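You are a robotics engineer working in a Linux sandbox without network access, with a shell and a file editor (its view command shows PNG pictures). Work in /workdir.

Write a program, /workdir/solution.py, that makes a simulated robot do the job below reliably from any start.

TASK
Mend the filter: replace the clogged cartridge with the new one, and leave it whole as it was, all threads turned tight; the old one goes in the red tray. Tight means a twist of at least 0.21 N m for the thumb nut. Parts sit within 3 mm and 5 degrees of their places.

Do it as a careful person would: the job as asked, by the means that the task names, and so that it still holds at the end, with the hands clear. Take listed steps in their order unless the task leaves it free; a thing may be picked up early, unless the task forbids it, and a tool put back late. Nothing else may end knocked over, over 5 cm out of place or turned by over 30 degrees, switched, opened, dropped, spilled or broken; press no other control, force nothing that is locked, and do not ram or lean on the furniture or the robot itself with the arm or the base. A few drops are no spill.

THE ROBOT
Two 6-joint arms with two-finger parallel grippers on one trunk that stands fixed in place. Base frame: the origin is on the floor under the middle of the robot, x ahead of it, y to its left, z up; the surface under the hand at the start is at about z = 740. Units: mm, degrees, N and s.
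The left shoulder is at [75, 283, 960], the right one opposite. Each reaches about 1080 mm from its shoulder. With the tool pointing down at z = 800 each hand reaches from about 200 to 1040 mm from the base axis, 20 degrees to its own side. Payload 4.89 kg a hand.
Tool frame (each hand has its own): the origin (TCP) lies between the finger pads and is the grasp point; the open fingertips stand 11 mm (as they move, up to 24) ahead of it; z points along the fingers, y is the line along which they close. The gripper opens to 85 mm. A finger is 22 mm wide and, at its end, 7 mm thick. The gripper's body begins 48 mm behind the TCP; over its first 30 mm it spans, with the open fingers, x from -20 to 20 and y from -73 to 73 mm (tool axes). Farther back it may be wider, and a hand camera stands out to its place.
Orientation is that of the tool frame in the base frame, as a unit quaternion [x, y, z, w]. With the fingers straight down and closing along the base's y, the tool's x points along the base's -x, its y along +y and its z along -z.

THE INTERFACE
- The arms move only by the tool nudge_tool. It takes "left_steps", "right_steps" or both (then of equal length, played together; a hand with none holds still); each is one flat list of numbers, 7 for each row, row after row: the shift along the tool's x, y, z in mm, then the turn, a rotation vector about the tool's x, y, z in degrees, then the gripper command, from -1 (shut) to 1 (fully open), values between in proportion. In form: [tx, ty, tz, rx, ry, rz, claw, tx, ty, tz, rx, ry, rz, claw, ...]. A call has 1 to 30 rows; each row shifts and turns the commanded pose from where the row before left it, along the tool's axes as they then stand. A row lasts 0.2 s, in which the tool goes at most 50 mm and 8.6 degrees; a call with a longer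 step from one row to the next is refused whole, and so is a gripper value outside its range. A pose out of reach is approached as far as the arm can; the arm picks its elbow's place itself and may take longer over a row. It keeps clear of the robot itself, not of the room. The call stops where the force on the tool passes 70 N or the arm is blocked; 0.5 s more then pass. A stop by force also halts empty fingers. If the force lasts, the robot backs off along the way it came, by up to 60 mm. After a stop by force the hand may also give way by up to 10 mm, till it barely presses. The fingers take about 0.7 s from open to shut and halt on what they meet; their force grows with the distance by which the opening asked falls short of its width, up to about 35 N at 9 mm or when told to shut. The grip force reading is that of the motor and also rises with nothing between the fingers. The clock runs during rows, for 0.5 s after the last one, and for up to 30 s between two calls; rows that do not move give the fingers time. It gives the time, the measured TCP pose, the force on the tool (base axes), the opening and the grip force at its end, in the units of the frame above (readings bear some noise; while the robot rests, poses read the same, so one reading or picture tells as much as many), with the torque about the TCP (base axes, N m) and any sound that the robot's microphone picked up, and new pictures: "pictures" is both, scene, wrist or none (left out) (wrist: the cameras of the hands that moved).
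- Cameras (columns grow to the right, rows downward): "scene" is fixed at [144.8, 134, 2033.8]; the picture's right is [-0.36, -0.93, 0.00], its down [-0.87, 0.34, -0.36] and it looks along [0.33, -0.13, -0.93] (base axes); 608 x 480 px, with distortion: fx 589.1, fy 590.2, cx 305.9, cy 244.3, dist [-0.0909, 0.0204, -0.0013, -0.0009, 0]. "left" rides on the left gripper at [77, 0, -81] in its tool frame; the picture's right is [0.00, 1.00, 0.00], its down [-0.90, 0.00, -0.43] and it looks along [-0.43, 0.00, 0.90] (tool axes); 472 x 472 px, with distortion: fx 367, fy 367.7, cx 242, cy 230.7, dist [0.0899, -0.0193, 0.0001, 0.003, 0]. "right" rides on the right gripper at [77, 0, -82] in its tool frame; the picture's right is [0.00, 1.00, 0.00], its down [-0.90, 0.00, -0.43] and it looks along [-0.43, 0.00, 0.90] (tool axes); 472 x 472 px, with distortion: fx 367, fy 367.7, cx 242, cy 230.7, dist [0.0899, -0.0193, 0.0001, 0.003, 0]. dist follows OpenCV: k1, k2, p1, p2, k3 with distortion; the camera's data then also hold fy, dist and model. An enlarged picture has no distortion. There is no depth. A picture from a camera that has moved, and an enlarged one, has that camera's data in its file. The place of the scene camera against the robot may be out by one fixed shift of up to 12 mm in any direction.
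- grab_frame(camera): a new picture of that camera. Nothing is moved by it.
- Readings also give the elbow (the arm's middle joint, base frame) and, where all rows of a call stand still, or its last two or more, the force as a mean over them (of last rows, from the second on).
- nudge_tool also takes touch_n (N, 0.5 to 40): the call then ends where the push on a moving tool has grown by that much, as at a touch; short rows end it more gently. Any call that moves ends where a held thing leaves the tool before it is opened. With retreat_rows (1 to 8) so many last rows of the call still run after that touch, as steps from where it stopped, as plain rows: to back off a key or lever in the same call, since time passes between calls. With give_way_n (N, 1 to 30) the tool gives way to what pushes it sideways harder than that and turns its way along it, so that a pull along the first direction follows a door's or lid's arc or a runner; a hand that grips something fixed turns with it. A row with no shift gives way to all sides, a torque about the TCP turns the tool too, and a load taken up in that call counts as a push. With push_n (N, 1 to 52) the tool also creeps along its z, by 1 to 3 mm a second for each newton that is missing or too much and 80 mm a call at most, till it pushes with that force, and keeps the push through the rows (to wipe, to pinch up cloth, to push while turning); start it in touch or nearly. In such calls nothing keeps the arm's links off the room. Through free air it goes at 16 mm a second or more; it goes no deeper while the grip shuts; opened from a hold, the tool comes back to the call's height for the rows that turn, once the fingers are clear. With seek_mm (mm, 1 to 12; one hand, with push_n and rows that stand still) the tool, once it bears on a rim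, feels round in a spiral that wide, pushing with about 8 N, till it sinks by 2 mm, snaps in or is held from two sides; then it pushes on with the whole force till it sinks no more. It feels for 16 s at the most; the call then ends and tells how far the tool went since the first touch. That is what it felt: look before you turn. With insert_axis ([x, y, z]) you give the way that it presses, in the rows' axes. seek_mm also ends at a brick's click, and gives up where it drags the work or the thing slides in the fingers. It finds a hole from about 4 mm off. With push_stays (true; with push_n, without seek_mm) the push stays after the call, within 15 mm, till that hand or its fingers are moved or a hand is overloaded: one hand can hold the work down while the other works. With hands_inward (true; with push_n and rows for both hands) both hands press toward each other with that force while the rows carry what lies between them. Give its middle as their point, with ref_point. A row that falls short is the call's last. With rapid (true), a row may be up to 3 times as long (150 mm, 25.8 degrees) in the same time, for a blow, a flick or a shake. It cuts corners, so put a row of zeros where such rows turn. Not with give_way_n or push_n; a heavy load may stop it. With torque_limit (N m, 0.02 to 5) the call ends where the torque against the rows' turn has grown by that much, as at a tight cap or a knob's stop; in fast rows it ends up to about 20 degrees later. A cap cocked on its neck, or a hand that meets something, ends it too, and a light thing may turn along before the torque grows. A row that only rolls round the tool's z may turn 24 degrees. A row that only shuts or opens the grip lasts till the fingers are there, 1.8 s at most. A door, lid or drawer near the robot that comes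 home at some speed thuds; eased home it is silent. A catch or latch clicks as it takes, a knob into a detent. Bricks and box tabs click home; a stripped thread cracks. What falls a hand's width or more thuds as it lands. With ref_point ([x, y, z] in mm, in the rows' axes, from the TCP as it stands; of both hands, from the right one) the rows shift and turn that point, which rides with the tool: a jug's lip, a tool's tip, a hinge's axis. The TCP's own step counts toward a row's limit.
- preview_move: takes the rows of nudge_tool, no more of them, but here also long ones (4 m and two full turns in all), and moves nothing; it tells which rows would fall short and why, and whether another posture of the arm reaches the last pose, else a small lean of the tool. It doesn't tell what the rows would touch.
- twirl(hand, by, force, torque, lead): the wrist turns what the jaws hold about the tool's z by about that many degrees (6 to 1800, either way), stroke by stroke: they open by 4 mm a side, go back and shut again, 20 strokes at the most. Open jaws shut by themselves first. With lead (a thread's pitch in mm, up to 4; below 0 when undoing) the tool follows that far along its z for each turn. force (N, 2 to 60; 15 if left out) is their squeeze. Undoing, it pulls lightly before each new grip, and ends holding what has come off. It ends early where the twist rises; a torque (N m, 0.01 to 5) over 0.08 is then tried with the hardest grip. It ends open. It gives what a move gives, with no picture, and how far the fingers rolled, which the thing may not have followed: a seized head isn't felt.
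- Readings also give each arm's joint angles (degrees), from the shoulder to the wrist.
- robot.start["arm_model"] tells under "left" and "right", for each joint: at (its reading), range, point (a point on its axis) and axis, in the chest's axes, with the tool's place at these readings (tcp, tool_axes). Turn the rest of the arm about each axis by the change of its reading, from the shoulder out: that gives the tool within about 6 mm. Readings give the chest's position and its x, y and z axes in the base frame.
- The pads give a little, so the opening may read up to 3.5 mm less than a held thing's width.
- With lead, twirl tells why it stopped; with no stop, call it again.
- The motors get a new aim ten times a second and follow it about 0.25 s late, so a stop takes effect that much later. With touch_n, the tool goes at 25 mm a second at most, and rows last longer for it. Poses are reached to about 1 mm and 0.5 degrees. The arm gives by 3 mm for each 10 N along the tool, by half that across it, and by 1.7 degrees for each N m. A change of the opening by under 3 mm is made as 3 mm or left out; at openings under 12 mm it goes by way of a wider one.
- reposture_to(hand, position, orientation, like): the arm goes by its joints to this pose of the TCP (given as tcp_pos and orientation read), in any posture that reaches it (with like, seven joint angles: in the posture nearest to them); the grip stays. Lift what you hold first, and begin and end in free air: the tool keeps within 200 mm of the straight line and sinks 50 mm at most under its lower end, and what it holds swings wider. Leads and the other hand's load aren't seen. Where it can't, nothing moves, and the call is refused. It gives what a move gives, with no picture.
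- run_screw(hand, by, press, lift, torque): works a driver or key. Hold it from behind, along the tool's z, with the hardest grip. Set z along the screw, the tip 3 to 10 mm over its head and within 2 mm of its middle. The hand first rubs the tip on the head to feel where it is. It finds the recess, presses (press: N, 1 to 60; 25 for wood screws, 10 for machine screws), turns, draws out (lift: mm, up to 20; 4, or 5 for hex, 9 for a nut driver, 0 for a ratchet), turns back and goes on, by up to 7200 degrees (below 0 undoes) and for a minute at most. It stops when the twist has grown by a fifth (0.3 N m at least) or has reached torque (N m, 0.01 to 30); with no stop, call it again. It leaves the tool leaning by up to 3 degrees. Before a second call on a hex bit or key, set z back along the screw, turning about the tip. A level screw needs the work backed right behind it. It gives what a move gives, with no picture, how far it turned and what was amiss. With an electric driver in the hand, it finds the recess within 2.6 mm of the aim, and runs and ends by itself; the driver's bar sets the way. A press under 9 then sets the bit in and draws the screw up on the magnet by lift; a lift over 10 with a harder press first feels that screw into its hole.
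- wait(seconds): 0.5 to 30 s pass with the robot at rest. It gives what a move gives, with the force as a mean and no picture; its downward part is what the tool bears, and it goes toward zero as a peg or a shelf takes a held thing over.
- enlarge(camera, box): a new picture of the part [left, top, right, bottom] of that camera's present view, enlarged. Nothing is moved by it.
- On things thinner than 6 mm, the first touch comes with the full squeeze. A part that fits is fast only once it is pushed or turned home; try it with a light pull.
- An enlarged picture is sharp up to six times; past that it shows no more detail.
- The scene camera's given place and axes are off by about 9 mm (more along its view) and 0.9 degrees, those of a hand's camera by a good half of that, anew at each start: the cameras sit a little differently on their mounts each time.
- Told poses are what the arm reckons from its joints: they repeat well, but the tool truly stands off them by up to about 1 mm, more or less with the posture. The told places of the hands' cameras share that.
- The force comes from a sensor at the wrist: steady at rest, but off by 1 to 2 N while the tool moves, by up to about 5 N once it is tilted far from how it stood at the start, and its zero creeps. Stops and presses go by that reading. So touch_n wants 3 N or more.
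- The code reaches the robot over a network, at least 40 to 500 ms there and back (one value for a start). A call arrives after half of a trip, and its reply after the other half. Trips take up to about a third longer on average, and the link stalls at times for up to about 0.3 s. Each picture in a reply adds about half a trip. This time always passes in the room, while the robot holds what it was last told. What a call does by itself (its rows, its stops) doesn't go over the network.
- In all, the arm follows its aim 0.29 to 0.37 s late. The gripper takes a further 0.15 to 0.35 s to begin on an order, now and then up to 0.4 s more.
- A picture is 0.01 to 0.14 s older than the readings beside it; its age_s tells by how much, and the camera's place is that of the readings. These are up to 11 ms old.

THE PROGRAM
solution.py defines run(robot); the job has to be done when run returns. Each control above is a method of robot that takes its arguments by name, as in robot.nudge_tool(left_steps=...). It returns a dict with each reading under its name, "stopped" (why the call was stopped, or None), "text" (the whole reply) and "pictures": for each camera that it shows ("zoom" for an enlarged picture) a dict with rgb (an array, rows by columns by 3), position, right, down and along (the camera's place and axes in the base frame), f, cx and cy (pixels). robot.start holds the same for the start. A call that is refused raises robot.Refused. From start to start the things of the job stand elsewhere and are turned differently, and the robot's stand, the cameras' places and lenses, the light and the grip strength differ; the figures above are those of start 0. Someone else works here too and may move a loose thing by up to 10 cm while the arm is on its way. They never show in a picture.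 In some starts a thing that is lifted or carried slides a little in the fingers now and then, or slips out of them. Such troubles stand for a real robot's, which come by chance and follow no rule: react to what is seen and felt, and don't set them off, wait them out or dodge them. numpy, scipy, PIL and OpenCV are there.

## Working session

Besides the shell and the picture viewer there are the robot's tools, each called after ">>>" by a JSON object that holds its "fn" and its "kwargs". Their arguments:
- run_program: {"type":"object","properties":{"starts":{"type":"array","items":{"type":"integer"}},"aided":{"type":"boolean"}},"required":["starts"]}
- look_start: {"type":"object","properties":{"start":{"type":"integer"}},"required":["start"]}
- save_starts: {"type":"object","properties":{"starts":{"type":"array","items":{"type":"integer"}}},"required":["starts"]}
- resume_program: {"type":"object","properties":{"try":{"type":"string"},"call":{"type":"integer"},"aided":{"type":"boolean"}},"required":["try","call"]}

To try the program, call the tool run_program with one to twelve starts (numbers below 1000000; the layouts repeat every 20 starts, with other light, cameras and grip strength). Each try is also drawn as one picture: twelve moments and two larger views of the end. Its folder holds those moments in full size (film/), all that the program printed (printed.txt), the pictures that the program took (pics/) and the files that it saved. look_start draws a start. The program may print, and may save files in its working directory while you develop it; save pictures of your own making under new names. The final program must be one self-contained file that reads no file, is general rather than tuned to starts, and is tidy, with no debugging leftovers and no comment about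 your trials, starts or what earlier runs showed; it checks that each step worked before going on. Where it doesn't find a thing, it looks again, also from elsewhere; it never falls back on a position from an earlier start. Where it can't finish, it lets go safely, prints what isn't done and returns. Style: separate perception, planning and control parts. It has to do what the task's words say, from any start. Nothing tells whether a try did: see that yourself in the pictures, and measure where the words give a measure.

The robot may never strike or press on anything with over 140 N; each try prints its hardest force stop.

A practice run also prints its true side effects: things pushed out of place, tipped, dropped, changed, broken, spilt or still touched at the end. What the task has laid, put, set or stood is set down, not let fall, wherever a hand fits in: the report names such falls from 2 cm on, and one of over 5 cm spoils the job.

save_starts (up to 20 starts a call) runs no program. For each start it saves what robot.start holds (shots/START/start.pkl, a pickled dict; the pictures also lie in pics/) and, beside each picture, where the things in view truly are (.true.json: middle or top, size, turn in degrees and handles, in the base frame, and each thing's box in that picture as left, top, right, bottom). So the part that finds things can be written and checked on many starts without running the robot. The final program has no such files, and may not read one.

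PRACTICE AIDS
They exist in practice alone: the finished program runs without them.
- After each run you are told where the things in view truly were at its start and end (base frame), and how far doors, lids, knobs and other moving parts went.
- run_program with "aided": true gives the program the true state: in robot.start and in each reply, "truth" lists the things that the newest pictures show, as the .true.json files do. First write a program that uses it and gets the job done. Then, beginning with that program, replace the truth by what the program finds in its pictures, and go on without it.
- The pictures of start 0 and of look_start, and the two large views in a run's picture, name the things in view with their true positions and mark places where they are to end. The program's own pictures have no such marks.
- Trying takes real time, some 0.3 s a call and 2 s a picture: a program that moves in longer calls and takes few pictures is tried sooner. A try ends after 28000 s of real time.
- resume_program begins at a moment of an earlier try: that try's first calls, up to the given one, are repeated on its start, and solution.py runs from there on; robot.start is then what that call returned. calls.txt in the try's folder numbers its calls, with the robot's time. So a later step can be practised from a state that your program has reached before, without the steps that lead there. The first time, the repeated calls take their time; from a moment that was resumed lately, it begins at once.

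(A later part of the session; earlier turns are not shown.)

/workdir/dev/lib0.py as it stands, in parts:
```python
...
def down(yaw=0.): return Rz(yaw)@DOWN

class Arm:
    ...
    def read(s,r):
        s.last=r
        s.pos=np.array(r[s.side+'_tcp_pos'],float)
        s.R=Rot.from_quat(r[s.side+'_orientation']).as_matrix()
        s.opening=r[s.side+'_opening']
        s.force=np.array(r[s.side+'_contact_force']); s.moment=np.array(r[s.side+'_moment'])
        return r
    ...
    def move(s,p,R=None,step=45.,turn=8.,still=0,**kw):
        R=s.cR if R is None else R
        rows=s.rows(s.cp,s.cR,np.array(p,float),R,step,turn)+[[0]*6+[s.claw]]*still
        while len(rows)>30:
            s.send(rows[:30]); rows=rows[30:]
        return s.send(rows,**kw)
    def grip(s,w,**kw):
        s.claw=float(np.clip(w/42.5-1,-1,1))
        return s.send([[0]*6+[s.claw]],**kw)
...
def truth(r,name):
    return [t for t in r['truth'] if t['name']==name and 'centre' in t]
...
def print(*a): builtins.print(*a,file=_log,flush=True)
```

>>> {"fn": "run_program", "kwargs": {"starts": [13,14,15,16,17,18,19,20,21,22,23,24], "aided": true}}

```text
start 13: the program ran to its end; ended at 128 s after 120 calls; force stops 0; side effects: none; picture: runs/009_start13/film.png
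truly, at the start (base frame, mm): new cartridge middle [718.0, 218.0, 770.0], turned 57.0 degrees; clear sleeve middle [583.0, 50.0, 798.0], turned -90.0 degrees; filter lid middle [583.0, 50.0, 837.0], turned -90.0 degrees; clamp bar middle [583.0, 50.0, 854.0], turned -90.0 degrees; thumb nut middle [583.0, 110.0, 869.0], turned -90.0 degrees; thumb nut middle [583.0, -10.0, 869.0], turned -90.0 degrees; clogged cartridge middle [583.0, 50.0, 792.0], turned -90.0 degrees; red tray top [638.0, -250.0, 744.0], turned 180.0 degrees; red tray middle [638.0, -250.0, 757.0], turned -90.0 degrees
truly, at the end (base frame, mm): new cartridge middle [483.0, 250.0, 770.0], turned 57.0 degrees; clear sleeve middle [583.0, 50.0, 798.0], turned -90.0 degrees; filter lid middle [583.0, 50.0, 837.0], turned -90.0 degrees; clamp bar middle [583.0, 50.0, 854.0], turned -90.0 degrees; thumb nut middle [583.0, 110.0, 869.0], turned -90.0 degrees; thumb nut middle [583.0, -10.0, 869.0], turned -90.0 degrees; clogged cartridge middle [583.0, 50.0, 792.0], turned -90.0 degrees; red tray top [638.0, -250.0, 744.0], turned 180.0 degrees; red tray middle [638.0, -250.0, 757.0], turned -90.0 degrees; plastic plant pot middle [778.0, -550.0, 800.0], turned -90.0 degrees

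start 14: the program ran to its end; ended at 114 s after 120 calls; force stops 0; side effects: none; picture: runs/009_start14/film.png
truly, at the start (base frame, mm): new cartridge middle [620.0, 244.0, 770.0], turned -16.0 degrees; clear sleeve middle [483.0, -50.0, 798.0], turned -90.0 degrees; filter lid middle [483.0, -50.0, 837.0], turned -90.0 degrees; clamp bar middle [483.0, -50.0, 854.0], turned -90.0 degrees; thumb nut middle [483.0, 10.0, 869.0], turned -90.0 degrees; thumb nut middle [483.0, -110.0, 869.0], turned -90.0 degrees; clogged cartridge middle [483.0, -50.0, 792.0], turned -90.0 degrees; red tray top [538.0, -350.0, 744.0], turned 180.0 degrees; red tray middle [538.0, -350.0, 757.0], turned -90.0 degrees
truly, at the end (base frame, mm): new cartridge middle [382.0, 150.0, 770.0], turned -14.0 degrees; clear sleeve middle [483.0, -50.0, 798.0], turned -90.0 degrees; filter lid middle [483.0, -50.0, 837.0], turned -90.0 degrees; clamp bar middle [483.0, -50.0, 854.0], turned -90.0 degrees; thumb nut middle [483.0, 10.0, 869.0], turned -90.0 degrees; thumb nut middle [483.0, -110.0, 869.0], turned -90.0 degrees; clogged cartridge middle [483.0, -50.0, 792.0], turned -90.0 degrees; red tray top [538.0, -350.0, 744.0], turned 180.0 degrees; red tray middle [538.0, -350.0, 757.0], turned -90.0 degrees; plastic plant pot middle [678.0, -650.0, 800.0], turned -90.0 degrees

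start 15: the program ran to its end; ended at 130 s after 116 calls; force stops 0; side effects: none; picture: runs/009_start15/film.png
truly, at the start (base frame, mm): new cartridge middle [460.0, 26.0, 770.0], turned 2.0 degrees; clear sleeve middle [583.0, 0.0, 798.0], turned -90.0 degrees; filter lid middle [583.0, 0.0, 837.0], turned -90.0 degrees; clamp bar middle [583.0, 0.0, 854.0], turned -90.0 degrees; thumb nut middle [583.0, 60.0, 869.0], turned -90.0 degrees; thumb nut middle [583.0, -60.0, 869.0], turned -90.0 degrees; clogged cartridge middle [583.0, 0.0, 792.0], turned -90.0 degrees; red tray top [638.0, -300.0, 744.0], turned 180.0 degrees; red tray middle [638.0, -300.0, 757.0], turned -90.0 degrees
truly, at the end (base frame, mm): new cartridge middle [483.0, 199.0, 770.0], turned 0.0 degrees; clear sleeve middle [583.0, 0.0, 798.0], turned -90.0 degrees; filter lid middle [583.0, 0.0, 837.0], turned -90.0 degrees; clamp bar middle [583.0, 0.0, 854.0], turned -90.0 degrees; thumb nut middle [583.0, 60.0, 869.0], turned -90.0 degrees; thumb nut middle [583.0, -60.0, 869.0], turned -90.0 degrees; clogged cartridge middle [583.0, 0.0, 792.0], turned -90.0 degrees; red tray top [638.0, -300.0, 744.0], turned 180.0 degrees; red tray middle [638.0, -300.0, 757.0], turned -90.0 degrees; plastic plant pot middle [778.0, -600.0, 800.0], turned -90.0 degrees

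start 16: the program ran to its end; ended at 124 s after 120 calls; force stops 0; side effects: none; picture: runs/009_start16/film.png
truly, at the start (base frame, mm): new cartridge middle [508.0, 173.0, 770.0], turned 100.0 degrees; clear sleeve middle [533.0, 0.0, 798.0], turned -90.0 degrees; filter lid middle [533.0, 0.0, 837.0], turned -90.0 degrees; clamp bar middle [533.0, 0.0, 854.0], turned -90.0 degrees; thumb nut middle [533.0, 60.0, 869.0], turned -90.0 degrees; thumb nut middle [533.0, -60.0, 869.0], turned -90.0 degrees; clogged cartridge middle [533.0, 0.0, 792.0], turned -90.0 degrees; red tray top [588.0, -300.0, 744.0], turned 180.0 degrees; red tray middle [588.0, -300.0, 757.0], turned -90.0 degrees
truly, at the end (base frame, mm): new cartridge middle [433.0, 200.0, 770.0], turned 101.0 degrees; clear sleeve middle [533.0, 0.0, 798.0], turned -90.0 degrees; clamp bar middle [533.0, 0.0, 854.0], turned -90.0 degrees; thumb nut middle [533.0, 60.0, 869.0], turned -90.0 degrees; clogged cartridge middle [533.0, 0.0, 792.0], turned -90.0 degrees; red tray top [588.0, -300.0, 744.0], turned 180.0 degrees; red tray middle [588.0, -300.0, 757.0], turned -90.0 degrees; plastic plant pot middle [728.0, -600.0, 800.0], turned -90.0 degrees

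start 17: the program ran to its end; ended at 158 s after 118 calls; force stops 0; side effects: none; picture: runs/009_start17/film.png
truly, at the start (base frame, mm): new cartridge middle [629.0, 275.0, 770.0], turned -87.0 degrees; clear sleeve middle [583.0, -100.0, 798.0], turned -90.0 degrees; filter lid middle [583.0, -100.0, 837.0], turned -90.0 degrees; clamp bar middle [583.0, -100.0, 854.0], turned -90.0 degrees; thumb nut middle [583.0, -40.0, 869.0], turned -90.0 degrees; thumb nut middle [583.0, -160.0, 869.0], turned -90.0 degrees; clogged cartridge middle [583.0, -100.0, 792.0], turned -90.0 degrees; red tray top [638.0, -400.0, 744.0], turned 180.0 degrees; red tray middle [638.0, -400.0, 757.0], turned -90.0 degrees; leaflet middle [962.0, -236.0, 873.0], turned -98.0 degrees
truly, at the end (base frame, mm): new cartridge middle [483.0, 100.0, 770.0], turned -80.0 degrees; clear sleeve middle [583.0, -100.0, 798.0], turned -90.0 degrees; filter lid middle [583.0, -100.0, 837.0], turned -90.0 degrees; clamp bar middle [583.0, -100.0, 854.0], turned -90.0 degrees; thumb nut middle [583.0, -40.0, 869.0], turned -90.0 degrees; thumb nut middle [583.0, -160.0, 869.0], turned -90.0 degrees; clogged cartridge middle [583.0, -100.0, 792.0], turned -90.0 degrees; red tray top [638.0, -400.0, 744.0], turned 180.0 degrees; red tray middle [638.0, -400.0, 757.0], turned -90.0 degrees; plastic plant pot middle [778.0, -700.0, 800.0], turned -90.0 degrees

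start 18: the program ran to its end; ended at 119 s after 120 calls; force stops 0; side effects: none; picture: runs/009_start18/film.png
truly, at the start (base frame, mm): new cartridge middle [449.0, 157.0, 770.0], turned 124.0 degrees; clear sleeve middle [633.0, -100.0, 798.0], turned -90.0 degrees; filter lid middle [633.0, -100.0, 837.0], turned -90.0 degrees; clamp bar middle [633.0, -100.0, 854.0], turned -90.0 degrees; thumb nut middle [633.0, -40.0, 869.0], turned -90.0 degrees; thumb nut middle [633.0, -160.0, 869.0], turned -90.0 degrees; clogged cartridge middle [633.0, -100.0, 792.0], turned -90.0 degrees; red tray top [688.0, -400.0, 744.0], turned 180.0 degrees; red tray middle [688.0, -400.0, 757.0], turned -90.0 degrees
truly, at the end (base frame, mm): new cartridge middle [533.0, 100.0, 770.0], turned 124.0 degrees; clear sleeve middle [633.0, -100.0, 798.0], turned -90.0 degrees; filter lid middle [633.0, -100.0, 837.0], turned -90.0 degrees; clamp bar middle [633.0, -100.0, 854.0], turned -90.0 degrees; thumb nut middle [633.0, -40.0, 869.0], turned -90.0 degrees; thumb nut middle [633.0, -160.0, 869.0], turned -90.0 degrees; clogged cartridge middle [633.0, -100.0, 792.0], turned -90.0 degrees; red tray top [688.0, -400.0, 744.0], turned 180.0 degrees; red tray middle [688.0, -400.0, 757.0], turned -90.0 degrees; leaflet middle [883.0, -88.0, 873.0], turned -83.0 degrees; plastic plant pot middle [828.0, -700.0, 800.0], turned -90.0 degrees

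start 19: the program ran to its end; ended at 133 s after 120 calls; force stops 0; side effects: none; picture: runs/009_start19/film.png
truly, at the start (base frame, mm): new cartridge middle [598.0, 215.0, 770.0], turned -7.0 degrees; clear sleeve middle [483.0, 0.0, 798.0], turned -90.0 degrees; filter lid middle [483.0, 0.0, 837.0], turned -90.0 degrees; clamp bar middle [483.0, 0.0, 854.0], turned -90.0 degrees; thumb nut middle [483.0, 60.0, 869.0], turned -90.0 degrees; thumb nut middle [483.0, -60.0, 869.0], turned -90.0 degrees; clogged cartridge middle [483.0, 0.0, 792.0], turned -90.0 degrees; red tray top [538.0, -300.0, 744.0], turned 180.0 degrees; red tray middle [538.0, -300.0, 757.0], turned -90.0 degrees; leaflet middle [777.0, -24.0, 873.0], turned -94.0 degrees
truly, at the end (base frame, mm): new cartridge middle [383.0, 200.0, 770.0], turned -10.0 degrees; clear sleeve middle [483.0, 0.0, 798.0], turned -90.0 degrees; clamp bar middle [483.0, 0.0, 854.0], turned -90.0 degrees; clogged cartridge middle [483.0, 0.0, 792.0], turned -90.0 degrees; red tray top [538.0, -300.0, 744.0], turned 180.0 degrees; red tray middle [538.0, -300.0, 757.0], turned -90.0 degrees; plastic plant pot middle [678.0, -600.0, 800.0], turned -90.0 degrees

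start 20: the program ran to its end; ended at 124 s after 120 calls; force stops 0; side effects: none; picture: runs/009_start20/film.png
truly, at the start (base frame, mm): new cartridge middle [567.0, 231.0, 770.0], turned 109.0 degrees; clear sleeve middle [583.0, 50.0, 798.0], turned -90.0 degrees; filter lid middle [583.0, 50.0, 837.0], turned -90.0 degrees; clamp bar middle [583.0, 50.0, 854.0], turned -90.0 degrees; thumb nut middle [583.0, 110.0, 869.0], turned -90.0 degrees; thumb nut middle [583.0, -10.0, 869.0], turned -90.0 degrees; clogged cartridge middle [583.0, 50.0, 792.0], turned -90.0 degrees; red tray top [638.0, -250.0, 744.0], turned -180.0 degrees; red tray middle [638.0, -250.0, 757.0], turned -90.0 degrees; leaflet middle [909.0, 141.0, 873.0], turned -78.0 degrees
truly, at the end (base frame, mm): new cartridge middle [482.0, 250.0, 770.0], turned 104.0 degrees; clear sleeve middle [583.0, 50.0, 798.0], turned -90.0 degrees; clamp bar middle [583.0, 50.0, 854.0], turned -90.0 degrees; thumb nut middle [583.0, 110.0, 869.0], turned -90.0 degrees; clogged cartridge middle [583.0, 50.0, 792.0], turned -90.0 degrees; red tray top [638.0, -250.0, 744.0], turned -180.0 degrees; red tray middle [638.0, -250.0, 757.0], turned -90.0 degrees; plastic plant pot middle [778.0, -550.0, 800.0], turned -90.0 degrees

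start 21: the program ran to its end; ended at 147 s after 116 calls; force stops 0; side effects: none; picture: runs/009_start21/film.png
truly, at the start (base frame, mm): new cartridge middle [551.0, 317.0, 770.0], turned 114.0 degrees; clear sleeve middle [483.0, -100.0, 798.0], turned -90.0 degrees; filter lid middle [483.0, -100.0, 837.0], turned -90.0 degrees; clamp bar middle [483.0, -100.0, 854.0], turned -90.0 degrees; thumb nut middle [483.0, -40.0, 869.0], turned -90.0 degrees; thumb nut middle [483.0, -160.0, 869.0], turned -90.0 degrees; clogged cartridge middle [483.0, -100.0, 792.0], turned -90.0 degrees; red tray top [538.0, -400.0, 744.0], turned 180.0 degrees; red tray middle [538.0, -400.0, 757.0], turned -90.0 degrees; leaflet middle [723.0, -236.0, 873.0], turned -91.0 degrees
truly, at the end (base frame, mm): new cartridge middle [302.0, 71.0, 770.0], turned 115.0 degrees; clear sleeve middle [483.0, -100.0, 798.0], turned -90.0 degrees; filter lid middle [483.0, -100.0, 837.0], turned -90.0 degrees; clamp bar middle [483.0, -100.0, 854.0], turned -90.0 degrees; thumb nut middle [483.0, -40.0, 869.0], turned -90.0 degrees; thumb nut middle [483.0, -160.0, 869.0], turned -90.0 degrees; clogged cartridge middle [483.0, -100.0, 792.0], turned -90.0 degrees; red tray top [538.0, -400.0, 744.0], turned 180.0 degrees; red tray middle [538.0, -400.0, 757.0], turned -90.0 degrees; leaflet middle [723.0, -236.0, 873.0], turned -91.0 degrees; plastic plant pot middle [678.0, -700.0, 800.0], turned -90.0 degrees

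start 22: the program ran to its end; ended at 141 s after 120 calls; force stops 0; side effects: none; picture: runs/009_start22/film.png
truly, at the start (base frame, mm): new cartridge middle [639.0, 251.0, 770.0], turned 65.0 degrees; clear sleeve middle [533.0, 100.0, 798.0], turned -90.0 degrees; filter lid middle [533.0, 100.0, 837.0], turned -90.0 degrees; clamp bar middle [533.0, 100.0, 854.0], turned -90.0 degrees; thumb nut middle [533.0, 160.0, 869.0], turned -90.0 degrees; thumb nut middle [533.0, 40.0, 869.0], turned -90.0 degrees; clogged cartridge middle [533.0, 100.0, 792.0], turned -90.0 degrees; red tray top [588.0, -200.0, 744.0], turned 180.0 degrees; red tray middle [588.0, -200.0, 757.0], turned -90.0 degrees
truly, at the end (base frame, mm): new cartridge middle [432.0, 300.0, 770.0], turned 65.0 degrees; clear sleeve middle [533.0, 100.0, 798.0], turned -90.0 degrees; filter lid middle [533.0, 100.0, 837.0], turned -90.0 degrees; clamp bar middle [533.0, 100.0, 854.0], turned -90.0 degrees; thumb nut middle [533.0, 160.0, 869.0], turned -90.0 degrees; clogged cartridge middle [533.0, 100.0, 792.0], turned -90.0 degrees; red tray top [588.0, -200.0, 744.0], turned 180.0 degrees; red tray middle [588.0, -200.0, 757.0], turned -90.0 degrees; plastic plant pot middle [728.0, -500.0, 800.0], turned -90.0 degrees

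start 23: the program ran to its end; ended at 163 s after 120 calls; force stops 0; side effects: none; picture: runs/009_start23/film.png
truly, at the start (base frame, mm): new cartridge middle [533.0, 378.0, 770.0], turned 86.0 degrees; clear sleeve middle [583.0, 0.0, 798.0], turned -90.0 degrees; filter lid middle [583.0, 0.0, 837.0], turned -90.0 degrees; clamp bar middle [583.0, 0.0, 854.0], turned -90.0 degrees; thumb nut middle [583.0, 60.0, 869.0], turned -90.0 degrees; thumb nut middle [583.0, -60.0, 869.0], turned -90.0 degrees; clogged cartridge middle [583.0, 0.0, 792.0], turned -90.0 degrees; red tray top [638.0, -300.0, 744.0], turned 180.0 degrees; red tray middle [638.0, -300.0, 757.0], turned -90.0 degrees
truly, at the end (base frame, mm): new cartridge middle [483.0, 201.0, 770.0], turned 85.0 degrees; clear sleeve middle [583.0, 0.0, 798.0], turned -90.0 degrees; filter lid middle [583.0, 0.0, 837.0], turned -90.0 degrees; clamp bar middle [583.0, 0.0, 854.0], turned -90.0 degrees; thumb nut middle [583.0, 60.0, 869.0], turned -90.0 degrees; clogged cartridge middle [583.0, 0.0, 792.0], turned -90.0 degrees; red tray top [638.0, -300.0, 744.0], turned 180.0 degrees; red tray middle [638.0, -300.0, 757.0], turned -90.0 degrees; plastic plant pot middle [778.0, -600.0, 800.0], turned -90.0 degrees

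start 24: the program ran to its end; ended at 49 s after 46 calls; force stops 0; side effects: none; picture: runs/009_start24/film.png
truly, at the start (base frame, mm): new cartridge middle [670.0, 314.0, 770.0], turned 57.0 degrees; clear sleeve middle [583.0, 50.0, 798.0], turned -90.0 degrees; filter lid middle [583.0, 50.0, 837.0], turned -90.0 degrees; clamp bar middle [583.0, 50.0, 854.0], turned -90.0 degrees; thumb nut middle [583.0, 110.0, 869.0], turned -90.0 degrees; thumb nut middle [583.0, -10.0, 869.0], turned -90.0 degrees; clogged cartridge middle [583.0, 50.0, 792.0], turned -90.0 degrees; red tray top [638.0, -250.0, 744.0], turned 180.0 degrees; red tray middle [638.0, -250.0, 757.0], turned -90.0 degrees
truly, at the end (base frame, mm): new cartridge middle [662.0, 372.0, 762.0], turned 8.0 degrees; clear sleeve middle [583.0, 50.0, 798.0], turned -90.0 degrees; filter lid middle [583.0, 50.0, 837.0], turned -90.0 degrees; clamp bar middle [583.0, 50.0, 854.0], turned -90.0 degrees; thumb nut middle [583.0, 110.0, 869.0], turned -90.0 degrees; thumb nut middle [583.0, -10.0, 869.0], turned -90.0 degrees; clogged cartridge middle [583.0, 50.0, 792.0], turned -90.0 degrees; red tray top [638.0, -250.0, 744.0], turned 180.0 degrees; red tray middle [638.0, -250.0, 757.0], turned -90.0 degrees; leaflet middle [836.0, 189.0, 873.0], turned -89.0 degrees; plastic plant pot middle [778.0, -550.0, 800.0], turned -90.0 degrees
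```

```bash
cd /workdir; for d in runs/009_*; do echo $d; awk '{ $2=""; printf "%s | ", $0} END {print ""}' $d/log.txt | sed 's/\.0//g; s/op 44.1//g; s/  */ /g' | python3 -c "
import sys,re
it=sys.stdin.read().split('|')
out=[]
for s in it:
    s=s.strip()
    if s.startswith(('grip','up','carried')): out.append(s.split()[0][0]+s[s.find('] ')+1:].replace('rel ',''))
    elif s.startswith(('hi','lo','end')): out.append(s.split(' rel')[0]) if not s.startswith('end') or not re.search(r'770\] 0',s) else None
    else: out.append(s)
print(' '.join(out)[:900])"; done
```

```text
runs/009_start13
hi [718, 218, 770] 0 lo [718, 218, 770] 0 g 0 [ -0.2 0. -28. ] op 43.2 u 0 [ 0.2 0. -28.2] op 43.2 c 0 [ -0.3 -0.4 -28.4] op 43.2 lo [483, 250, 770] 0 g 0 [ 0.4 -0.3 -27.6] op 43.2 u 0 [ 0.3 -0.6 -27.9] op 43.2 c 0 [ 0.1 -0.6 -27.8] op 43.2 lo [483, 250, 770] 0 g 0 [ -0.1 0. -28.3] op 43.2 u 0 [ 0.4 0. -27.6] op 43.2 c 0 [ 0.2 0. -27.6] op 43.2 lo [483, 250, 770] 0 g 0 [ 0.2 -0.3 -27.6] op 43.2 u 0 [ -0.3 -0.3 -27.5] op 43.2 c 0 [ -0.6 -0.3 -27.4] op 43.2 lo [483, 250, 770] 0 g 0 [ 0.3 -0.6 -28.3] op 43.2 u 0 [ 0.6 0.2 -28.6] op 43.2 c 0 [ 0.4 0.2 -28.5] op 43.2 
runs/009_start14
hi [620, 244, 770] 0 lo [620, 244, 770] 0 g 0 [ -1. 0.2 -27.9] op 43.6 u 0 [ -0.2 0.1 -27.8] op 43.6 c 0 [ -0.2 0.3 -27.7] op 43.6 lo [382, 150, 770] 0 g 0 [ 0.2 0. -28.5] op 43.6 u 0 [ 0.7 0.1 -29.2] op 43.6 c 0 [ 0. 0.2 -28.7] op 43.6 lo [383, 150, 770] 0 g 0 [ 0.2 0.3 -27.8] op 43.6 u 0 [ 0.2 0.3 -27.7] op 43.6 c 0 [ 0.1 0.4 -27.5] op 43.6 lo [383, 150, 770] 0 g 0 [ 0. 0.5 -28. ] op 43.6 u 0 [ -0.2 0.6 -28. ] op 43.6 c 0 [ 0.2 0.5 -28. ] op 43.6 lo [384, 151, 770] 0 g 0 [ -0.4 0. -28. ] op 43.6 u 0 [ 0.7 0.1 -28.1] op 43.6 c 0 [ 0.1 0.1 -28.3] op 43.6 
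runs/009_start15
hi [460, 26, 770] 0 lo [460, 26, 770] 0 g 0 [ 0.4 -0.6 -27.8] u 0 [ 0.6 0. -27.7] c 0 [ 0.6 -0.2 -27.7] lo [483, 200, 770] 0 g 0 [ -0.2 -0.9 -28.7] u 0 [ -0.6 0.3 -29.1] c 0 [ -0.8 0.4 -29. ] lo [483, 200, 770] 0 g 0 [-30.3 -82.3 -28.5] op 0 u 0 [ -30.4 -82.1 -180.3] op 0 TXT 88 left joints allow a turn about the tool's z of: [180, -160] lo [452, 118, 770] 0 g 0 [ 0.2 0.1 -28.6] u 0 [ 0.4 -0.7 -29.2] c 0 [ -0.7 -0.2 -29.3] lo [482, 200, 770] 0 g 0 [ -0.2 -0.2 -28.9] u 0 [ 0.8 0.1 -29.5] c 0 [ 0.3 -0.6 -29.2] 
runs/009_start16
hi [508, 173, 770] 0 lo [508, 173, 770] 0 g 0 [ -0.4 -0.1 -27.4] op 43.1 u 0 [ -0.4 -0.3 -28.3] op 43.1 c 0 [ -0.1 0. -27.1] op 43.1 lo [433, 200, 770] 0 g 0 [ 0. -0.3 -28. ] op 43.1 u 0 [ -0.3 -0.2 -27.9] op 43.1 c 0 [ -0.5 -0.1 -27.7] op 43.1 lo [433, 200, 770] 0 g 0 [ -1.1 0.2 -28.8] op 43.1 u 0 [ -0.5 -0.1 -28.3] op 43.1 c 0 [ -0.7 -0.1 -28.2] op 43.1 lo [433, 200, 770] 0 g 0 [ -1.3 0.1 -28.2] op 43.1 u 0 [ -0.6 -0.3 -27.9] op 43.1 c 0 [ -0.8 -0.2 -28.7] op 43.1 lo [432, 200, 770] 0 g 0 [ 0.1 0.5 -28.4] op 43.1 u 0 [ 1. -0.3 -34. ] op 43.1 c 0 [ 0.6 0. -33.6] op 43.1 
runs/009_start17
hi [629, 275, 770] 0 lo [629, 275, 770] 0 g 0 [ 1. 0.2 -28.4] op 43.9 u 0 [ 4.2 -0.2 -180.6] op 32.9 stopped in row 4 (left hand): the held thing left the tool; the commanded pose i c 0 [ 149.4 175.7 -179.9] op 0 TXT 61.1 left joints allow a turn about the tool's z of: [190, -150] lo [632, 275, 770] 0 g 0 [ 0.2 -0.5 -28.3] op 43.9 u 0 [ 0.3 -0.7 -28.2] op 43.9 c 0 [ 1. -0.1 -28.4] op 43.9 lo [484, 99, 770] 0 g 0 [ 0.4 -0.1 -28.2] op 43.7 u 0 [ 0.2 -0.4 -27.9] op 43.7 c 0 [ 0.5 -0.1 -27.6] op 43.7 lo [482, 100, 770] 0 g 0 [ -0.7 0.2 -28.3] op 43.7 u 0 [ -0.4 0.4 -28.1] op 43.7 c 0 [ -0.2 0.4 -28.5] op 43.7 lo [483, 100, 770] 0 g 0 [ 0.2 0. -27.7] op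 43.2 u 0 [ 0.7 -0.2 -27.3] op 43.2 c 0 [ 0.7 -0.2 -27.7] op 43.2 
runs/009_start18
hi [449, 157, 770] 0 lo [449, 157, 770] 0 g 0 [ 0.3 0. -27.5] op 43.2 u 0 [ 0.8 -0.2 -27.2] op 43.2 c 0 [ 1. -0.6 -28.1] op 43.2 lo [533, 100, 770] 0 g 0 [ 0.2 -0.9 -28.4] op 43.2 u 0 [ 0.3 -0.8 -27.6] op 43.2 c 0 [ 0.2 -0.7 -27.7] op 43.2 lo [533, 99, 770] 0 g 0 [ 0.3 -0.2 -28.2] op 43.2 u 0 [ -0.2 -0.4 -28. ] op 43.2 c 0 [ -0.3 -0.7 -27.8] op 43.2 lo [533, 100, 770] 0 g 0 [ -0.1 -0.4 -27.9] op 43.2 u 0 [ 0.2 -0.4 -27.5] op 43.2 c 0 [ 0. -0.3 -27.5] op 43.2 lo [533, 99, 770] 0 g 0 [ 0.1 -0.6 -28.5] op 43.2 u 0 [ 0.5 -1. -27.7] op 43.2 c 0 [ 0. -0.7 -27.4] op 43.2 
runs/009_start19
hi [598, 215, 770] 0 lo [598, 215, 770] 0 g 0 [ 0.1 -0.1 -27.4] op 43.5 u 0 [ 0.5 -0.1 -27.7] op 43.5 c 0 [ 0.3 -0.5 -27.1] op 43.5 lo [383, 200, 770] 0 g 0 [ 1.1 0.1 -28.4] op 43.2 u 0 [ 0.6 -0.7 -27.9] op 43.2 c 0 [ 0.6 -0.4 -28.4] op 43.2 lo [383, 200, 770] 0 g 0 [ -0.2 -0.6 -27.8] op 43.2 u 0 [ -0.2 0.2 -27.4] op 43.2 c 0 [ -0.5 0.3 -28.2] op 43.2 lo [383, 200, 770] 0 g 0 [ 0. -0.2 -27.9] op 43.2 u 0 [ 0.2 0.2 -28. ] op 43.2 c 0 [ 0.1 0.2 -28. ] op 43.2 lo [383, 200, 770] 0 g 0 [ -0.2 -0.5 -28.3] op 43.2 u 0 [ -0.2 -0.6 -27.9] op 43.2 c 0 [ -0.4 -0.5 -28. ] op 43.2 
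runs/009_start20
hi [567, 231, 770] 0 lo [567, 231, 770] 0 g 0 [ -0.1 -0.7 -27.9] op 44 u 0 [ 0.2 0.2 -27.2] op 44 c 0 [ 0.4 0.2 -27.5] op 44 lo [484, 250, 770] 0 g 0 [ 0. 0. -28.6] op 44 u 0 [ -0.8 -0.1 -27.6] op 44 c 0 [ -0.8 0.6 -28.4] op 44 lo [483, 250, 770] 0 g 0 [ 0.1 -0.2 -28. ] op 44 u 0 [ -1.1 -0.3 -27.5] op 43.6 c 0 [ -0.8 0.2 -28.3] op 43.6 lo [483, 250, 770] 0 g 0 [ 0.3 -0.3 -28.2] op 43.6 u 0 [ 0.3 -0.3 -28.4] op 43.6 c 0 [ 0. -0.2 -28.4] op 43.6 lo [483, 250, 770] 0 g 0 [ 0.3 -0.5 -28.4] op 43.6 u 0 [ 0.4 -0.6 -28. ] op 43.6 c 0 [ 0.1 -0.5 -28. ] op 43.6 
runs/009_start21
hi [551, 317, 770] 0 lo [551, 317, 770] 0 g 0 [ 0.5 -0.9 -28.4] op 43.9 u 0 [ 1.2 -0.4 -28.9] op 43.9 c 0 [ 1.2 0. -27.7] op 43.9 lo [383, 99, 770] 0 g 0 [ 0.1 -0.4 -28.4] op 43.9 u 0 [ 0.2 -0.6 -28. ] op 43.9 c 0 [ -0.1 -0.9 -27.5] op 43.9 lo [383, 100, 770] 0 g 0 [ 0. -0.5 -28.4] op 43.9 u 0 [ -0.1 -0.5 -28. ] op 43.9 c 0 [ -0.3 -0.3 -28. ] op 43.9 lo [383, 99, 770] 0 g 0 [ 0.4 -0.5 -28.1] op 43.9 u 0 [ 0.8 -0.7 -27.8] op 43.9 c 0 [ 0.8 0.2 -28.7] op 43.9 lo [383, 99, 770] 0 g 0 [-80.6 -28.7 -28.2] op 0 u 0 [ -80.4 -28.8 -180.2] op 0 TXT 142.4 left joints allow a turn about the tool's z of: [200, -140] 
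runs/009_start22
hi [639, 251, 770] 0 lo [639, 251, 770] 0 g 0 [ 0.4 0.9 -27.7] op 44 u 0 [ 0.7 0.9 -27.8] op 44 c 0 [ 1.2 1. -27.2] op 44 lo [433, 301, 770] 0 g 0 [ -0.3 0.7 -28. ] op 44 u 0 [ -0.1 0.8 -27.7] op 44 c 0 [ -0.7 0.7 -27.8] op 44 lo [432, 300, 770] 0 g 0 [ -0.1 0.1 -28. ] op 44 u 0 [ -0.4 0.4 -28.2] op 44 c 0 [ -0.2 1.1 -27.7] op 44 lo [433, 301, 770] 0 g 0 [ 0.2 1.1 -28.2] op 44 u 0 [ 0.4 0.3 -28. ] op 44 c 0 [ 0.4 0.4 -27.9] op 44 lo [433, 301, 770] 0 g 0 [ -0.5 0.7 -27.9] op 44 u 0 [ 0.3 0.7 -27.9] op 44 c 0 [ -0.3 0.8 -28. ] op 44 
runs/009_start23
hi [533, 378, 770] 0 lo [533, 378, 770] 0 g 0 [ 0.3 0.8 -28.5] op 44 u 0 [ 0.2 0.6 -28.4] op 44 c 0 [ 1. 0.8 -29.1] op 44 lo [484, 201, 770] 0 g 0 [ 0.3 0.2 -27.7] op 44 u 0 [ -0.4 0.7 -27.5] op 44 c 0 [ 0.6 0.4 -28.3] op 44 lo [482, 201, 770] 0 g 0 [ 0.2 0.8 -28.3] op 43.5 u 0 [ 1.2 -0.3 -28.1] op 43.5 c 0 [ 0.6 0.9 -28.9] op 43.5 lo [483, 201, 770] 0 g 0 [ -0.3 0.6 -28. ] op 43.5 u 0 [ 0. 0.2 -28.5] op 43.5 c 0 [ 0.5 1.3 -28. ] op 43.5 lo [483, 201, 770] 0 g 0 [ 0.5 0.3 -27.9] op 43.5 u 0 [ 1.5 0.9 -28.1] op 43.5 c 0 [ 0.9 0.4 -28.6] op 43.5 
runs/009_start24
hi [670, 314, 770] 0 lo [670, 314, 770] 0 g 0 [ 0.5 0.2 -26.9] op 43.2 u 90 [ -7.5 58.1 -187.2] op 30.3 stopped in row 4 (left hand): the held thing left the tool; the commanded pose i c 90 [ 179.1 122.3 -187.6] op 0 TXT 45.9 left joints allow a turn about the tool's z of: [180, -170] end [662, 372, 762] 90 
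```

```bash
cd /workdir; python3 - <<'E'
import pickle,numpy as np
from scipy.spatial.transform import Rotation as Rot
np.set_printoptions(suppress=True,precision=2)
for i in range(20):
    d=pickle.load(open(f'shots/{i}/start.pkl','rb')); p=d['pictures']['right']; R=Rot.from_quat(d['right_orientation']).as_matrix()
    print(i,(R.T@(p['position']-d['right_tcp_pos'])).round(0),R.T@p['along'],R.T@p['right'],p['f'],p['rgb'].shape,p['dist'][:2],d['pictures']['scene']['rgb'].shape)
E
cat > dev/e8.py <<'E'
def cart(robot,L,tag,cam='left'):
    t=truth(robot.grab_frame(camera='left'),'new cartridge')
    if not t: t=truth(robot.grab_frame(camera='scene'),'new cartridge')
    if not t: print(tag,'unseen'); return None
    return t[0]
def run(robot):
    L=Arm(robot,'left')
    X,Y,_=truth(robot.start,'clamp bar')[0]['centre']
    c=np.array(truth(robot.start,'new cartridge')[0]['centre'])
    L.move([c[0],c[1],960],down(0))
    for k in range(9):
        t=cart(robot,L,'hi')
        if t is None or t['tilt']>10: print('fallen',t); break
        c=np.array(t['centre']); L.move([c[0],c[1],890],down(0)); L.grip(75)
        L.move([c[0],c[1],830]); L.move([c[0],c[1],798],touch_n=5); L.grip(0)
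        if L.opening<30: print(k,'missed',c,cart(robot,L,'')['centre']); L.grip(75); L.move([c[0],c[1],960]); continue
        t0=L.last['clock']
        dst=[X-100,Y+200+150*(k%2)]
        for tag,p,st in (('lift',[c[0],c[1],920],10),('carry',dst+[920],20),('lower',dst+[825],20)):
            r=L.move(p,step=st)
            if r['stopped'] or L.opening<30:
                t=cart(robot,L,''); print(k,tag,'dt',round(r['clock']-t0,1),r['stopped'],L.pos,'from',c,'to',t and (t['centre'],t['tilt'])); break
        else:
            L.move(dst+[790],touch_n=4)
            if abs(L.pos[2]-798)>1.5: print(k,'slid',L.pos[2]-798,cart(robot,L,'')['tilt'])
        L.grip(75); L.move(L.cp*[1,1,0]+[0,0,930])
E
cat dev/lib0.py dev/e8.py > solution.py
```

```text
0 [ 77.  -0. -83.] [-0.43  0.    0.9 ] [0. 1. 0.] 367.0 (472, 472, 3) [ 0.09 -0.02] (480, 608, 3)
1 [ 76.   0. -83.] [-0.43  0.    0.9 ] [-0.  1. -0.] 367.0 (472, 472, 3) [ 0.09 -0.02] (480, 608, 3)
2 [ 77.   0. -83.] [-0.43  0.    0.9 ] [ 0.  1. -0.] 367.0 (472, 472, 3) [ 0.09 -0.02] (480, 608, 3)
3 [ 77.   0. -83.] [-0.43 -0.    0.9 ] [-0.  1.  0.] 367.0 (472, 472, 3) [ 0.09 -0.02] (480, 608, 3)
4 [ 77.  -0. -83.] [-0.43 -0.    0.9 ] [0. 1. 0.] 367.0 (472, 472, 3) [ 0.09 -0.02] (480, 608, 3)
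5 [ 77.  -0. -82.] [-0.43  0.    0.9 ] [ 0.  1. -0.] 367.0 (472, 472, 3) [ 0.09 -0.02] (480, 608, 3)
6 [ 77.   1. -82.] [-0.43  0.    0.9 ] [-0.  1. -0.] 367.0 (472, 472, 3) [ 0.09 -0.02] (480, 608, 3)
7 [ 77.   1. -83.] [-0.43  0.    0.9 ] [ 0.  1. -0.] 367.0 (472, 472, 3) [ 0.09 -0.02] (480, 608, 3)
8 [ 77.  -0. -82.] [-0.43  0.    0.9 ] [-0.  1. -0.] 367.0 (472, 472, 3) [ 0.09 -0.02] (480, 608, 3)
9 [ 77.  -0. -82.] [-0.43  0.    0.9 ] [0. 1. 0.] 367.0 (472, 472, 3) [ 0.09 -0.02] (480, 608, 3)
10 [ 76.  -1. -83.] [-0.43 -0.    0.9 ] [0. 1. 0.] 367.0 (472, 472, 3) [ 0.09 -0.02] (480, 608, 3)
11 [ 76.  -0. -83.] [-0.43 -0.    0.9 ] [-0.  1.  0.] 367.0 (472, 472, 3) [ 0.09 -0.02] (480, 608, 3)
12 [ 77.  -0. -82.] [-0.43  0.    0.9 ] [ 0.  1. -0.] 367.0 (472, 472, 3) [ 0.09 -0.02] (480, 608, 3)
13 [ 77.   0. -83.] [-0.43 -0.    0.9 ] [0. 1. 0.] 367.0 (472, 472, 3) [ 0.09 -0.02] (480, 608, 3)
14 [ 77.   0. -82.] [-0.43  0.    0.9 ] [ 0.  1. -0.] 367.0 (472, 472, 3) [ 0.09 -0.02] (480, 608, 3)
15 [ 77.  -1. -83.] [-0.43  0.    0.9 ] [-0.  1. -0.] 367.0 (472, 472, 3) [ 0.09 -0.02] (480, 608, 3)
16 [ 77.   0. -82.] [-0.43 -0.    0.9 ] [-0.  1.  0.] 367.0 (472, 472, 3) [ 0.09 -0.02] (480, 608, 3)
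17 [ 76.  -0. -83.] [-0.43  0.    0.9 ] [ 0.  1. -0.] 367.0 (472, 472, 3) [ 0.09 -0.02] (480, 608, 3)
18 [ 77.   0. -82.] [-0.43 -0.    0.9 ] [-0.  1.  0.] 367.0 (472, 472, 3) [ 0.09 -0.02] (480, 608, 3)
19 [ 77.  -0. -83.] [-0.43  0.    0.9 ] [ 0.  1. -0.] 367.0 (472, 472, 3) [ 0.09 -0.02] (480, 608, 3)
```

>>> {"fn": "run_program", "kwargs": {"starts": [16,17,24,25,26,27,28,29], "aided": true}}

```text
start 16: the program ran to its end; ended at 170 s after 108 calls; force stops 0; side effects: none; picture: runs/010_start16/film.png
truly, at the start (base frame, mm): new cartridge middle [508.0, 173.0, 770.0], turned 100.0 degrees; clear sleeve middle [533.0, 0.0, 798.0], turned -90.0 degrees; filter lid middle [533.0, 0.0, 837.0], turned -90.0 degrees; clamp bar middle [533.0, 0.0, 854.0], turned -90.0 degrees; thumb nut middle [533.0, 60.0, 869.0], turned -90.0 degrees; thumb nut middle [533.0, -60.0, 869.0], turned -90.0 degrees; clogged cartridge middle [533.0, 0.0, 792.0], turned -90.0 degrees; red tray top [588.0, -300.0, 744.0], turned 180.0 degrees; red tray middle [588.0, -300.0, 757.0], turned -90.0 degrees
truly, at the end (base frame, mm): new cartridge middle [434.0, 200.0, 770.0], turned 101.0 degrees; clear sleeve middle [533.0, 0.0, 798.0], turned -90.0 degrees; filter lid middle [533.0, 0.0, 837.0], turned -90.0 degrees; clamp bar middle [533.0, 0.0, 854.0], turned -90.0 degrees; thumb nut middle [533.0, 60.0, 869.0], turned -90.0 degrees; thumb nut middle [533.0, -60.0, 869.0], turned -90.0 degrees; clogged cartridge middle [533.0, 0.0, 792.0], turned -90.0 degrees; red tray top [588.0, -300.0, 744.0], turned 180.0 degrees; red tray middle [588.0, -300.0, 757.0], turned -90.0 degrees

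start 17: the program ran to its end; ended at 210 s after 109 calls; force stops 0; side effects: none; picture: runs/010_start17/film.png
truly, at the start (base frame, mm): new cartridge middle [629.0, 275.0, 770.0], turned -87.0 degrees; clear sleeve middle [583.0, -100.0, 798.0], turned -90.0 degrees; filter lid middle [583.0, -100.0, 837.0], turned -90.0 degrees; clamp bar middle [583.0, -100.0, 854.0], turned -90.0 degrees; thumb nut middle [583.0, -40.0, 869.0], turned -90.0 degrees; thumb nut middle [583.0, -160.0, 869.0], turned -90.0 degrees; clogged cartridge middle [583.0, -100.0, 792.0], turned -90.0 degrees; red tray top [638.0, -400.0, 744.0], turned 180.0 degrees; red tray middle [638.0, -400.0, 757.0], turned -90.0 degrees; leaflet middle [962.0, -236.0, 873.0], turned -98.0 degrees
truly, at the end (base frame, mm): new cartridge middle [482.0, 100.0, 770.0], turned -79.0 degrees; clear sleeve middle [583.0, -100.0, 798.0], turned -90.0 degrees; filter lid middle [583.0, -100.0, 837.0], turned -90.0 degrees; clamp bar middle [583.0, -100.0, 854.0], turned -90.0 degrees; thumb nut middle [583.0, -40.0, 869.0], turned -90.0 degrees; thumb nut middle [583.0, -160.0, 869.0], turned -90.0 degrees; clogged cartridge middle [583.0, -100.0, 792.0], turned -90.0 degrees; red tray top [638.0, -400.0, 744.0], turned 180.0 degrees; red tray middle [638.0, -400.0, 757.0], turned -90.0 degrees; leaflet middle [962.0, -236.0, 873.0], turned -98.0 degrees

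start 24: the program ran to its end; ended at 174 s after 110 calls; force stops 0; side effects: none; picture: runs/010_start24/film.png
truly, at the start (base frame, mm): new cartridge middle [670.0, 314.0, 770.0], turned 57.0 degrees; clear sleeve middle [583.0, 50.0, 798.0], turned -90.0 degrees; filter lid middle [583.0, 50.0, 837.0], turned -90.0 degrees; clamp bar middle [583.0, 50.0, 854.0], turned -90.0 degrees; thumb nut middle [583.0, 110.0, 869.0], turned -90.0 degrees; thumb nut middle [583.0, -10.0, 869.0], turned -90.0 degrees; clogged cartridge middle [583.0, 50.0, 792.0], turned -90.0 degrees; red tray top [638.0, -250.0, 744.0], turned 180.0 degrees; red tray middle [638.0, -250.0, 757.0], turned -90.0 degrees
truly, at the end (base frame, mm): new cartridge middle [483.0, 250.0, 770.0], turned 56.0 degrees; clear sleeve middle [583.0, 50.0, 798.0], turned -90.0 degrees; filter lid middle [583.0, 50.0, 837.0], turned -90.0 degrees; clamp bar middle [583.0, 50.0, 854.0], turned -90.0 degrees; thumb nut middle [583.0, 110.0, 869.0], turned -90.0 degrees; thumb nut middle [583.0, -10.0, 869.0], turned -90.0 degrees; clogged cartridge middle [583.0, 50.0, 792.0], turned -90.0 degrees; red tray top [638.0, -250.0, 744.0], turned 180.0 degrees; leaflet middle [836.0, 189.0, 873.0], turned -89.0 degrees; red tray middle [638.0, -250.0, 757.0], turned -90.0 degrees

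start 25: the program ran to its end; ended at 175 s after 106 calls; force stops 0; side effects: none; picture: runs/010_start25/film.png
truly, at the start (base frame, mm): new cartridge middle [380.0, 92.0, 770.0], turned 57.0 degrees; clear sleeve middle [483.0, -50.0, 798.0], turned -90.0 degrees; filter lid middle [483.0, -50.0, 837.0], turned -90.0 degrees; clamp bar middle [483.0, -50.0, 854.0], turned -90.0 degrees; thumb nut middle [483.0, 10.0, 869.0], turned -90.0 degrees; thumb nut middle [483.0, -110.0, 869.0], turned -90.0 degrees; clogged cartridge middle [483.0, -50.0, 792.0], turned -90.0 degrees; red tray top [538.0, -350.0, 744.0], turned 180.0 degrees; red tray middle [538.0, -350.0, 757.0], turned -90.0 degrees; plastic plant pot middle [678.0, -650.0, 800.0], turned -90.0 degrees; leaflet middle [887.0, -120.0, 873.0], turned -83.0 degrees
truly, at the end (base frame, mm): new cartridge middle [384.0, 151.0, 770.0], turned 57.0 degrees; clamp bar middle [483.0, -50.0, 854.0], turned -90.0 degrees; thumb nut middle [483.0, -110.0, 869.0], turned -90.0 degrees; red tray top [538.0, -350.0, 744.0], turned 180.0 degrees; red tray middle [538.0, -350.0, 757.0], turned -90.0 degrees; plastic plant pot middle [678.0, -650.0, 800.0], turned -90.0 degrees; leaflet middle [887.0, -120.0, 873.0], turned -83.0 degrees

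start 26: the program ran to its end; ended at 180 s after 105 calls; force stops 0; side effects: none; picture: runs/010_start26/film.png
truly, at the start (base frame, mm): new cartridge middle [655.0, 319.0, 770.0], turned 29.0 degrees; clear sleeve middle [633.0, 100.0, 798.0], turned -90.0 degrees; filter lid middle [633.0, 100.0, 837.0], turned -90.0 degrees; clamp bar middle [633.0, 100.0, 854.0], turned -90.0 degrees; thumb nut middle [633.0, 160.0, 869.0], turned -90.0 degrees; thumb nut middle [633.0, 40.0, 869.0], turned -90.0 degrees; clogged cartridge middle [633.0, 100.0, 792.0], turned -90.0 degrees; red tray top [688.0, -200.0, 744.0], turned 180.0 degrees; red tray middle [688.0, -200.0, 757.0], turned -90.0 degrees
truly, at the end (base frame, mm): new cartridge middle [534.0, 446.0, 770.0], turned 35.0 degrees; clear sleeve middle [633.0, 100.0, 798.0], turned -90.0 degrees; filter lid middle [633.0, 100.0, 837.0], turned -90.0 degrees; clamp bar middle [633.0, 100.0, 854.0], turned -90.0 degrees; thumb nut middle [633.0, 160.0, 869.0], turned -90.0 degrees; thumb nut middle [633.0, 40.0, 869.0], turned -90.0 degrees; clogged cartridge middle [633.0, 100.0, 792.0], turned -90.0 degrees; red tray top [688.0, -200.0, 744.0], turned 180.0 degrees; red tray middle [688.0, -200.0, 757.0], turned -90.0 degrees

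start 27: the program ran to its end; ended at 210 s after 106 calls; force stops 0; side effects: none; picture: runs/010_start27/film.png
truly, at the start (base frame, mm): new cartridge middle [421.0, 134.0, 770.0], turned 43.0 degrees; clear sleeve middle [483.0, -50.0, 798.0], turned -90.0 degrees; filter lid middle [483.0, -50.0, 837.0], turned -90.0 degrees; clamp bar middle [483.0, -50.0, 854.0], turned -90.0 degrees; thumb nut middle [483.0, 10.0, 869.0], turned -90.0 degrees; thumb nut middle [483.0, -110.0, 869.0], turned -90.0 degrees; clogged cartridge middle [483.0, -50.0, 792.0], turned -90.0 degrees; red tray top [538.0, -350.0, 744.0], turned 180.0 degrees; red tray middle [538.0, -350.0, 757.0], turned -90.0 degrees; leaflet middle [885.0, -93.0, 873.0], turned -73.0 degrees; plastic plant pot middle [678.0, -650.0, 800.0], turned -90.0 degrees
truly, at the end (base frame, mm): new cartridge middle [383.0, 150.0, 770.0], turned 44.0 degrees; clear sleeve middle [483.0, -50.0, 798.0], turned -90.0 degrees; filter lid middle [483.0, -50.0, 837.0], turned -90.0 degrees; clamp bar middle [483.0, -50.0, 854.0], turned -90.0 degrees; thumb nut middle [483.0, 10.0, 869.0], turned -90.0 degrees; thumb nut middle [483.0, -110.0, 869.0], turned -90.0 degrees; clogged cartridge middle [483.0, -50.0, 792.0], turned -90.0 degrees; red tray top [538.0, -350.0, 744.0], turned 180.0 degrees; red tray middle [538.0, -350.0, 757.0], turned -90.0 degrees; leaflet middle [885.0, -93.0, 873.0], turned -73.0 degrees; plastic plant pot middle [678.0, -650.0, 800.0], turned -90.0 degrees

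start 28: the program ran to its end; ended at 175 s after 106 calls; force stops 0; side effects: none; picture: runs/010_start28/film.png
truly, at the start (base frame, mm): new cartridge middle [491.0, 420.0, 770.0], turned 82.0 degrees; clear sleeve middle [583.0, 50.0, 798.0], turned -90.0 degrees; filter lid middle [583.0, 50.0, 837.0], turned -90.0 degrees; clamp bar middle [583.0, 50.0, 854.0], turned -90.0 degrees; thumb nut middle [583.0, 110.0, 869.0], turned -90.0 degrees; thumb nut middle [583.0, -10.0, 869.0], turned -90.0 degrees; clogged cartridge middle [583.0, 50.0, 792.0], turned -90.0 degrees; red tray top [638.0, -250.0, 744.0], turned 180.0 degrees; red tray middle [638.0, -250.0, 757.0], turned -90.0 degrees
truly, at the end (base frame, mm): new cartridge middle [483.0, 249.0, 770.0], turned 83.0 degrees; clear sleeve middle [583.0, 50.0, 798.0], turned -90.0 degrees; filter lid middle [583.0, 50.0, 837.0], turned -90.0 degrees; clamp bar middle [583.0, 50.0, 854.0], turned -90.0 degrees; thumb nut middle [583.0, 110.0, 869.0], turned -90.0 degrees; thumb nut middle [583.0, -10.0, 869.0], turned -90.0 degrees; clogged cartridge middle [583.0, 50.0, 792.0], turned -90.0 degrees; red tray top [638.0, -250.0, 744.0], turned 180.0 degrees; red tray middle [638.0, -250.0, 757.0], turned -90.0 degrees

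start 29: the program ran to its end; ended at 176 s after 109 calls; force stops 0; side effects: none; picture: runs/010_start29/film.png
truly, at the start (base frame, mm): new cartridge middle [509.0, 242.0, 770.0], turned 56.0 degrees; clear sleeve middle [583.0, 0.0, 798.0], turned -90.0 degrees; filter lid middle [583.0, 0.0, 837.0], turned -90.0 degrees; clamp bar middle [583.0, 0.0, 854.0], turned -90.0 degrees; thumb nut middle [583.0, 60.0, 869.0], turned -90.0 degrees; thumb nut middle [583.0, -60.0, 869.0], turned -90.0 degrees; clogged cartridge middle [583.0, 0.0, 792.0], turned -90.0 degrees; red tray top [638.0, -300.0, 744.0], turned 180.0 degrees; red tray middle [638.0, -300.0, 757.0], turned -90.0 degrees
truly, at the end (base frame, mm): new cartridge middle [483.0, 200.0, 770.0], turned 56.0 degrees; clear sleeve middle [583.0, 0.0, 798.0], turned -90.0 degrees; filter lid middle [583.0, 0.0, 837.0], turned -90.0 degrees; clamp bar middle [583.0, 0.0, 854.0], turned -90.0 degrees; thumb nut middle [583.0, 60.0, 869.0], turned -90.0 degrees; thumb nut middle [583.0, -60.0, 869.0], turned -90.0 degrees; clogged cartridge middle [583.0, 0.0, 792.0], turned -90.0 degrees; red tray top [638.0, -300.0, 744.0], turned 180.0 degrees; red tray middle [638.0, -300.0, 757.0], turned -90.0 degrees; leaflet middle [892.0, 73.0, 873.0], turned -110.0 degrees
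```

```bash
cd /workdir; for d in runs/010_*; do echo $d; cut -c1-260 $d/log.txt; done
```

```text
runs/010_start16
0 missed [508. 173. 770.] [411.0, 195.0, 770.0]
1 slid 18.899999999999977 0
8 slid 7.399999999999977 0
runs/010_start17
runs/010_start24
8 slid 3.0 0
runs/010_start25
4 missed [382. 300. 770.] [428.0, 355.0, 770.0]
runs/010_start26
1 missed [533. 299. 770.] [604.0, 324.0, 770.0]
5 slid 19.700000000000045 0
8 lift dt 2.0 stopped in row 7 (left hand): the held thing left the tool; the commanded pose is now the measured one [533.4 450.4 854.3] from [533. 450. 770.] to ([534.0, 446.0, 770.0], 0)
runs/010_start27
4 missed [383. 300. 770.] [480.0, 312.0, 770.0]
runs/010_start28
2 missed [483. 400. 770.] [418.0, 413.0, 770.0]
runs/010_start29
```

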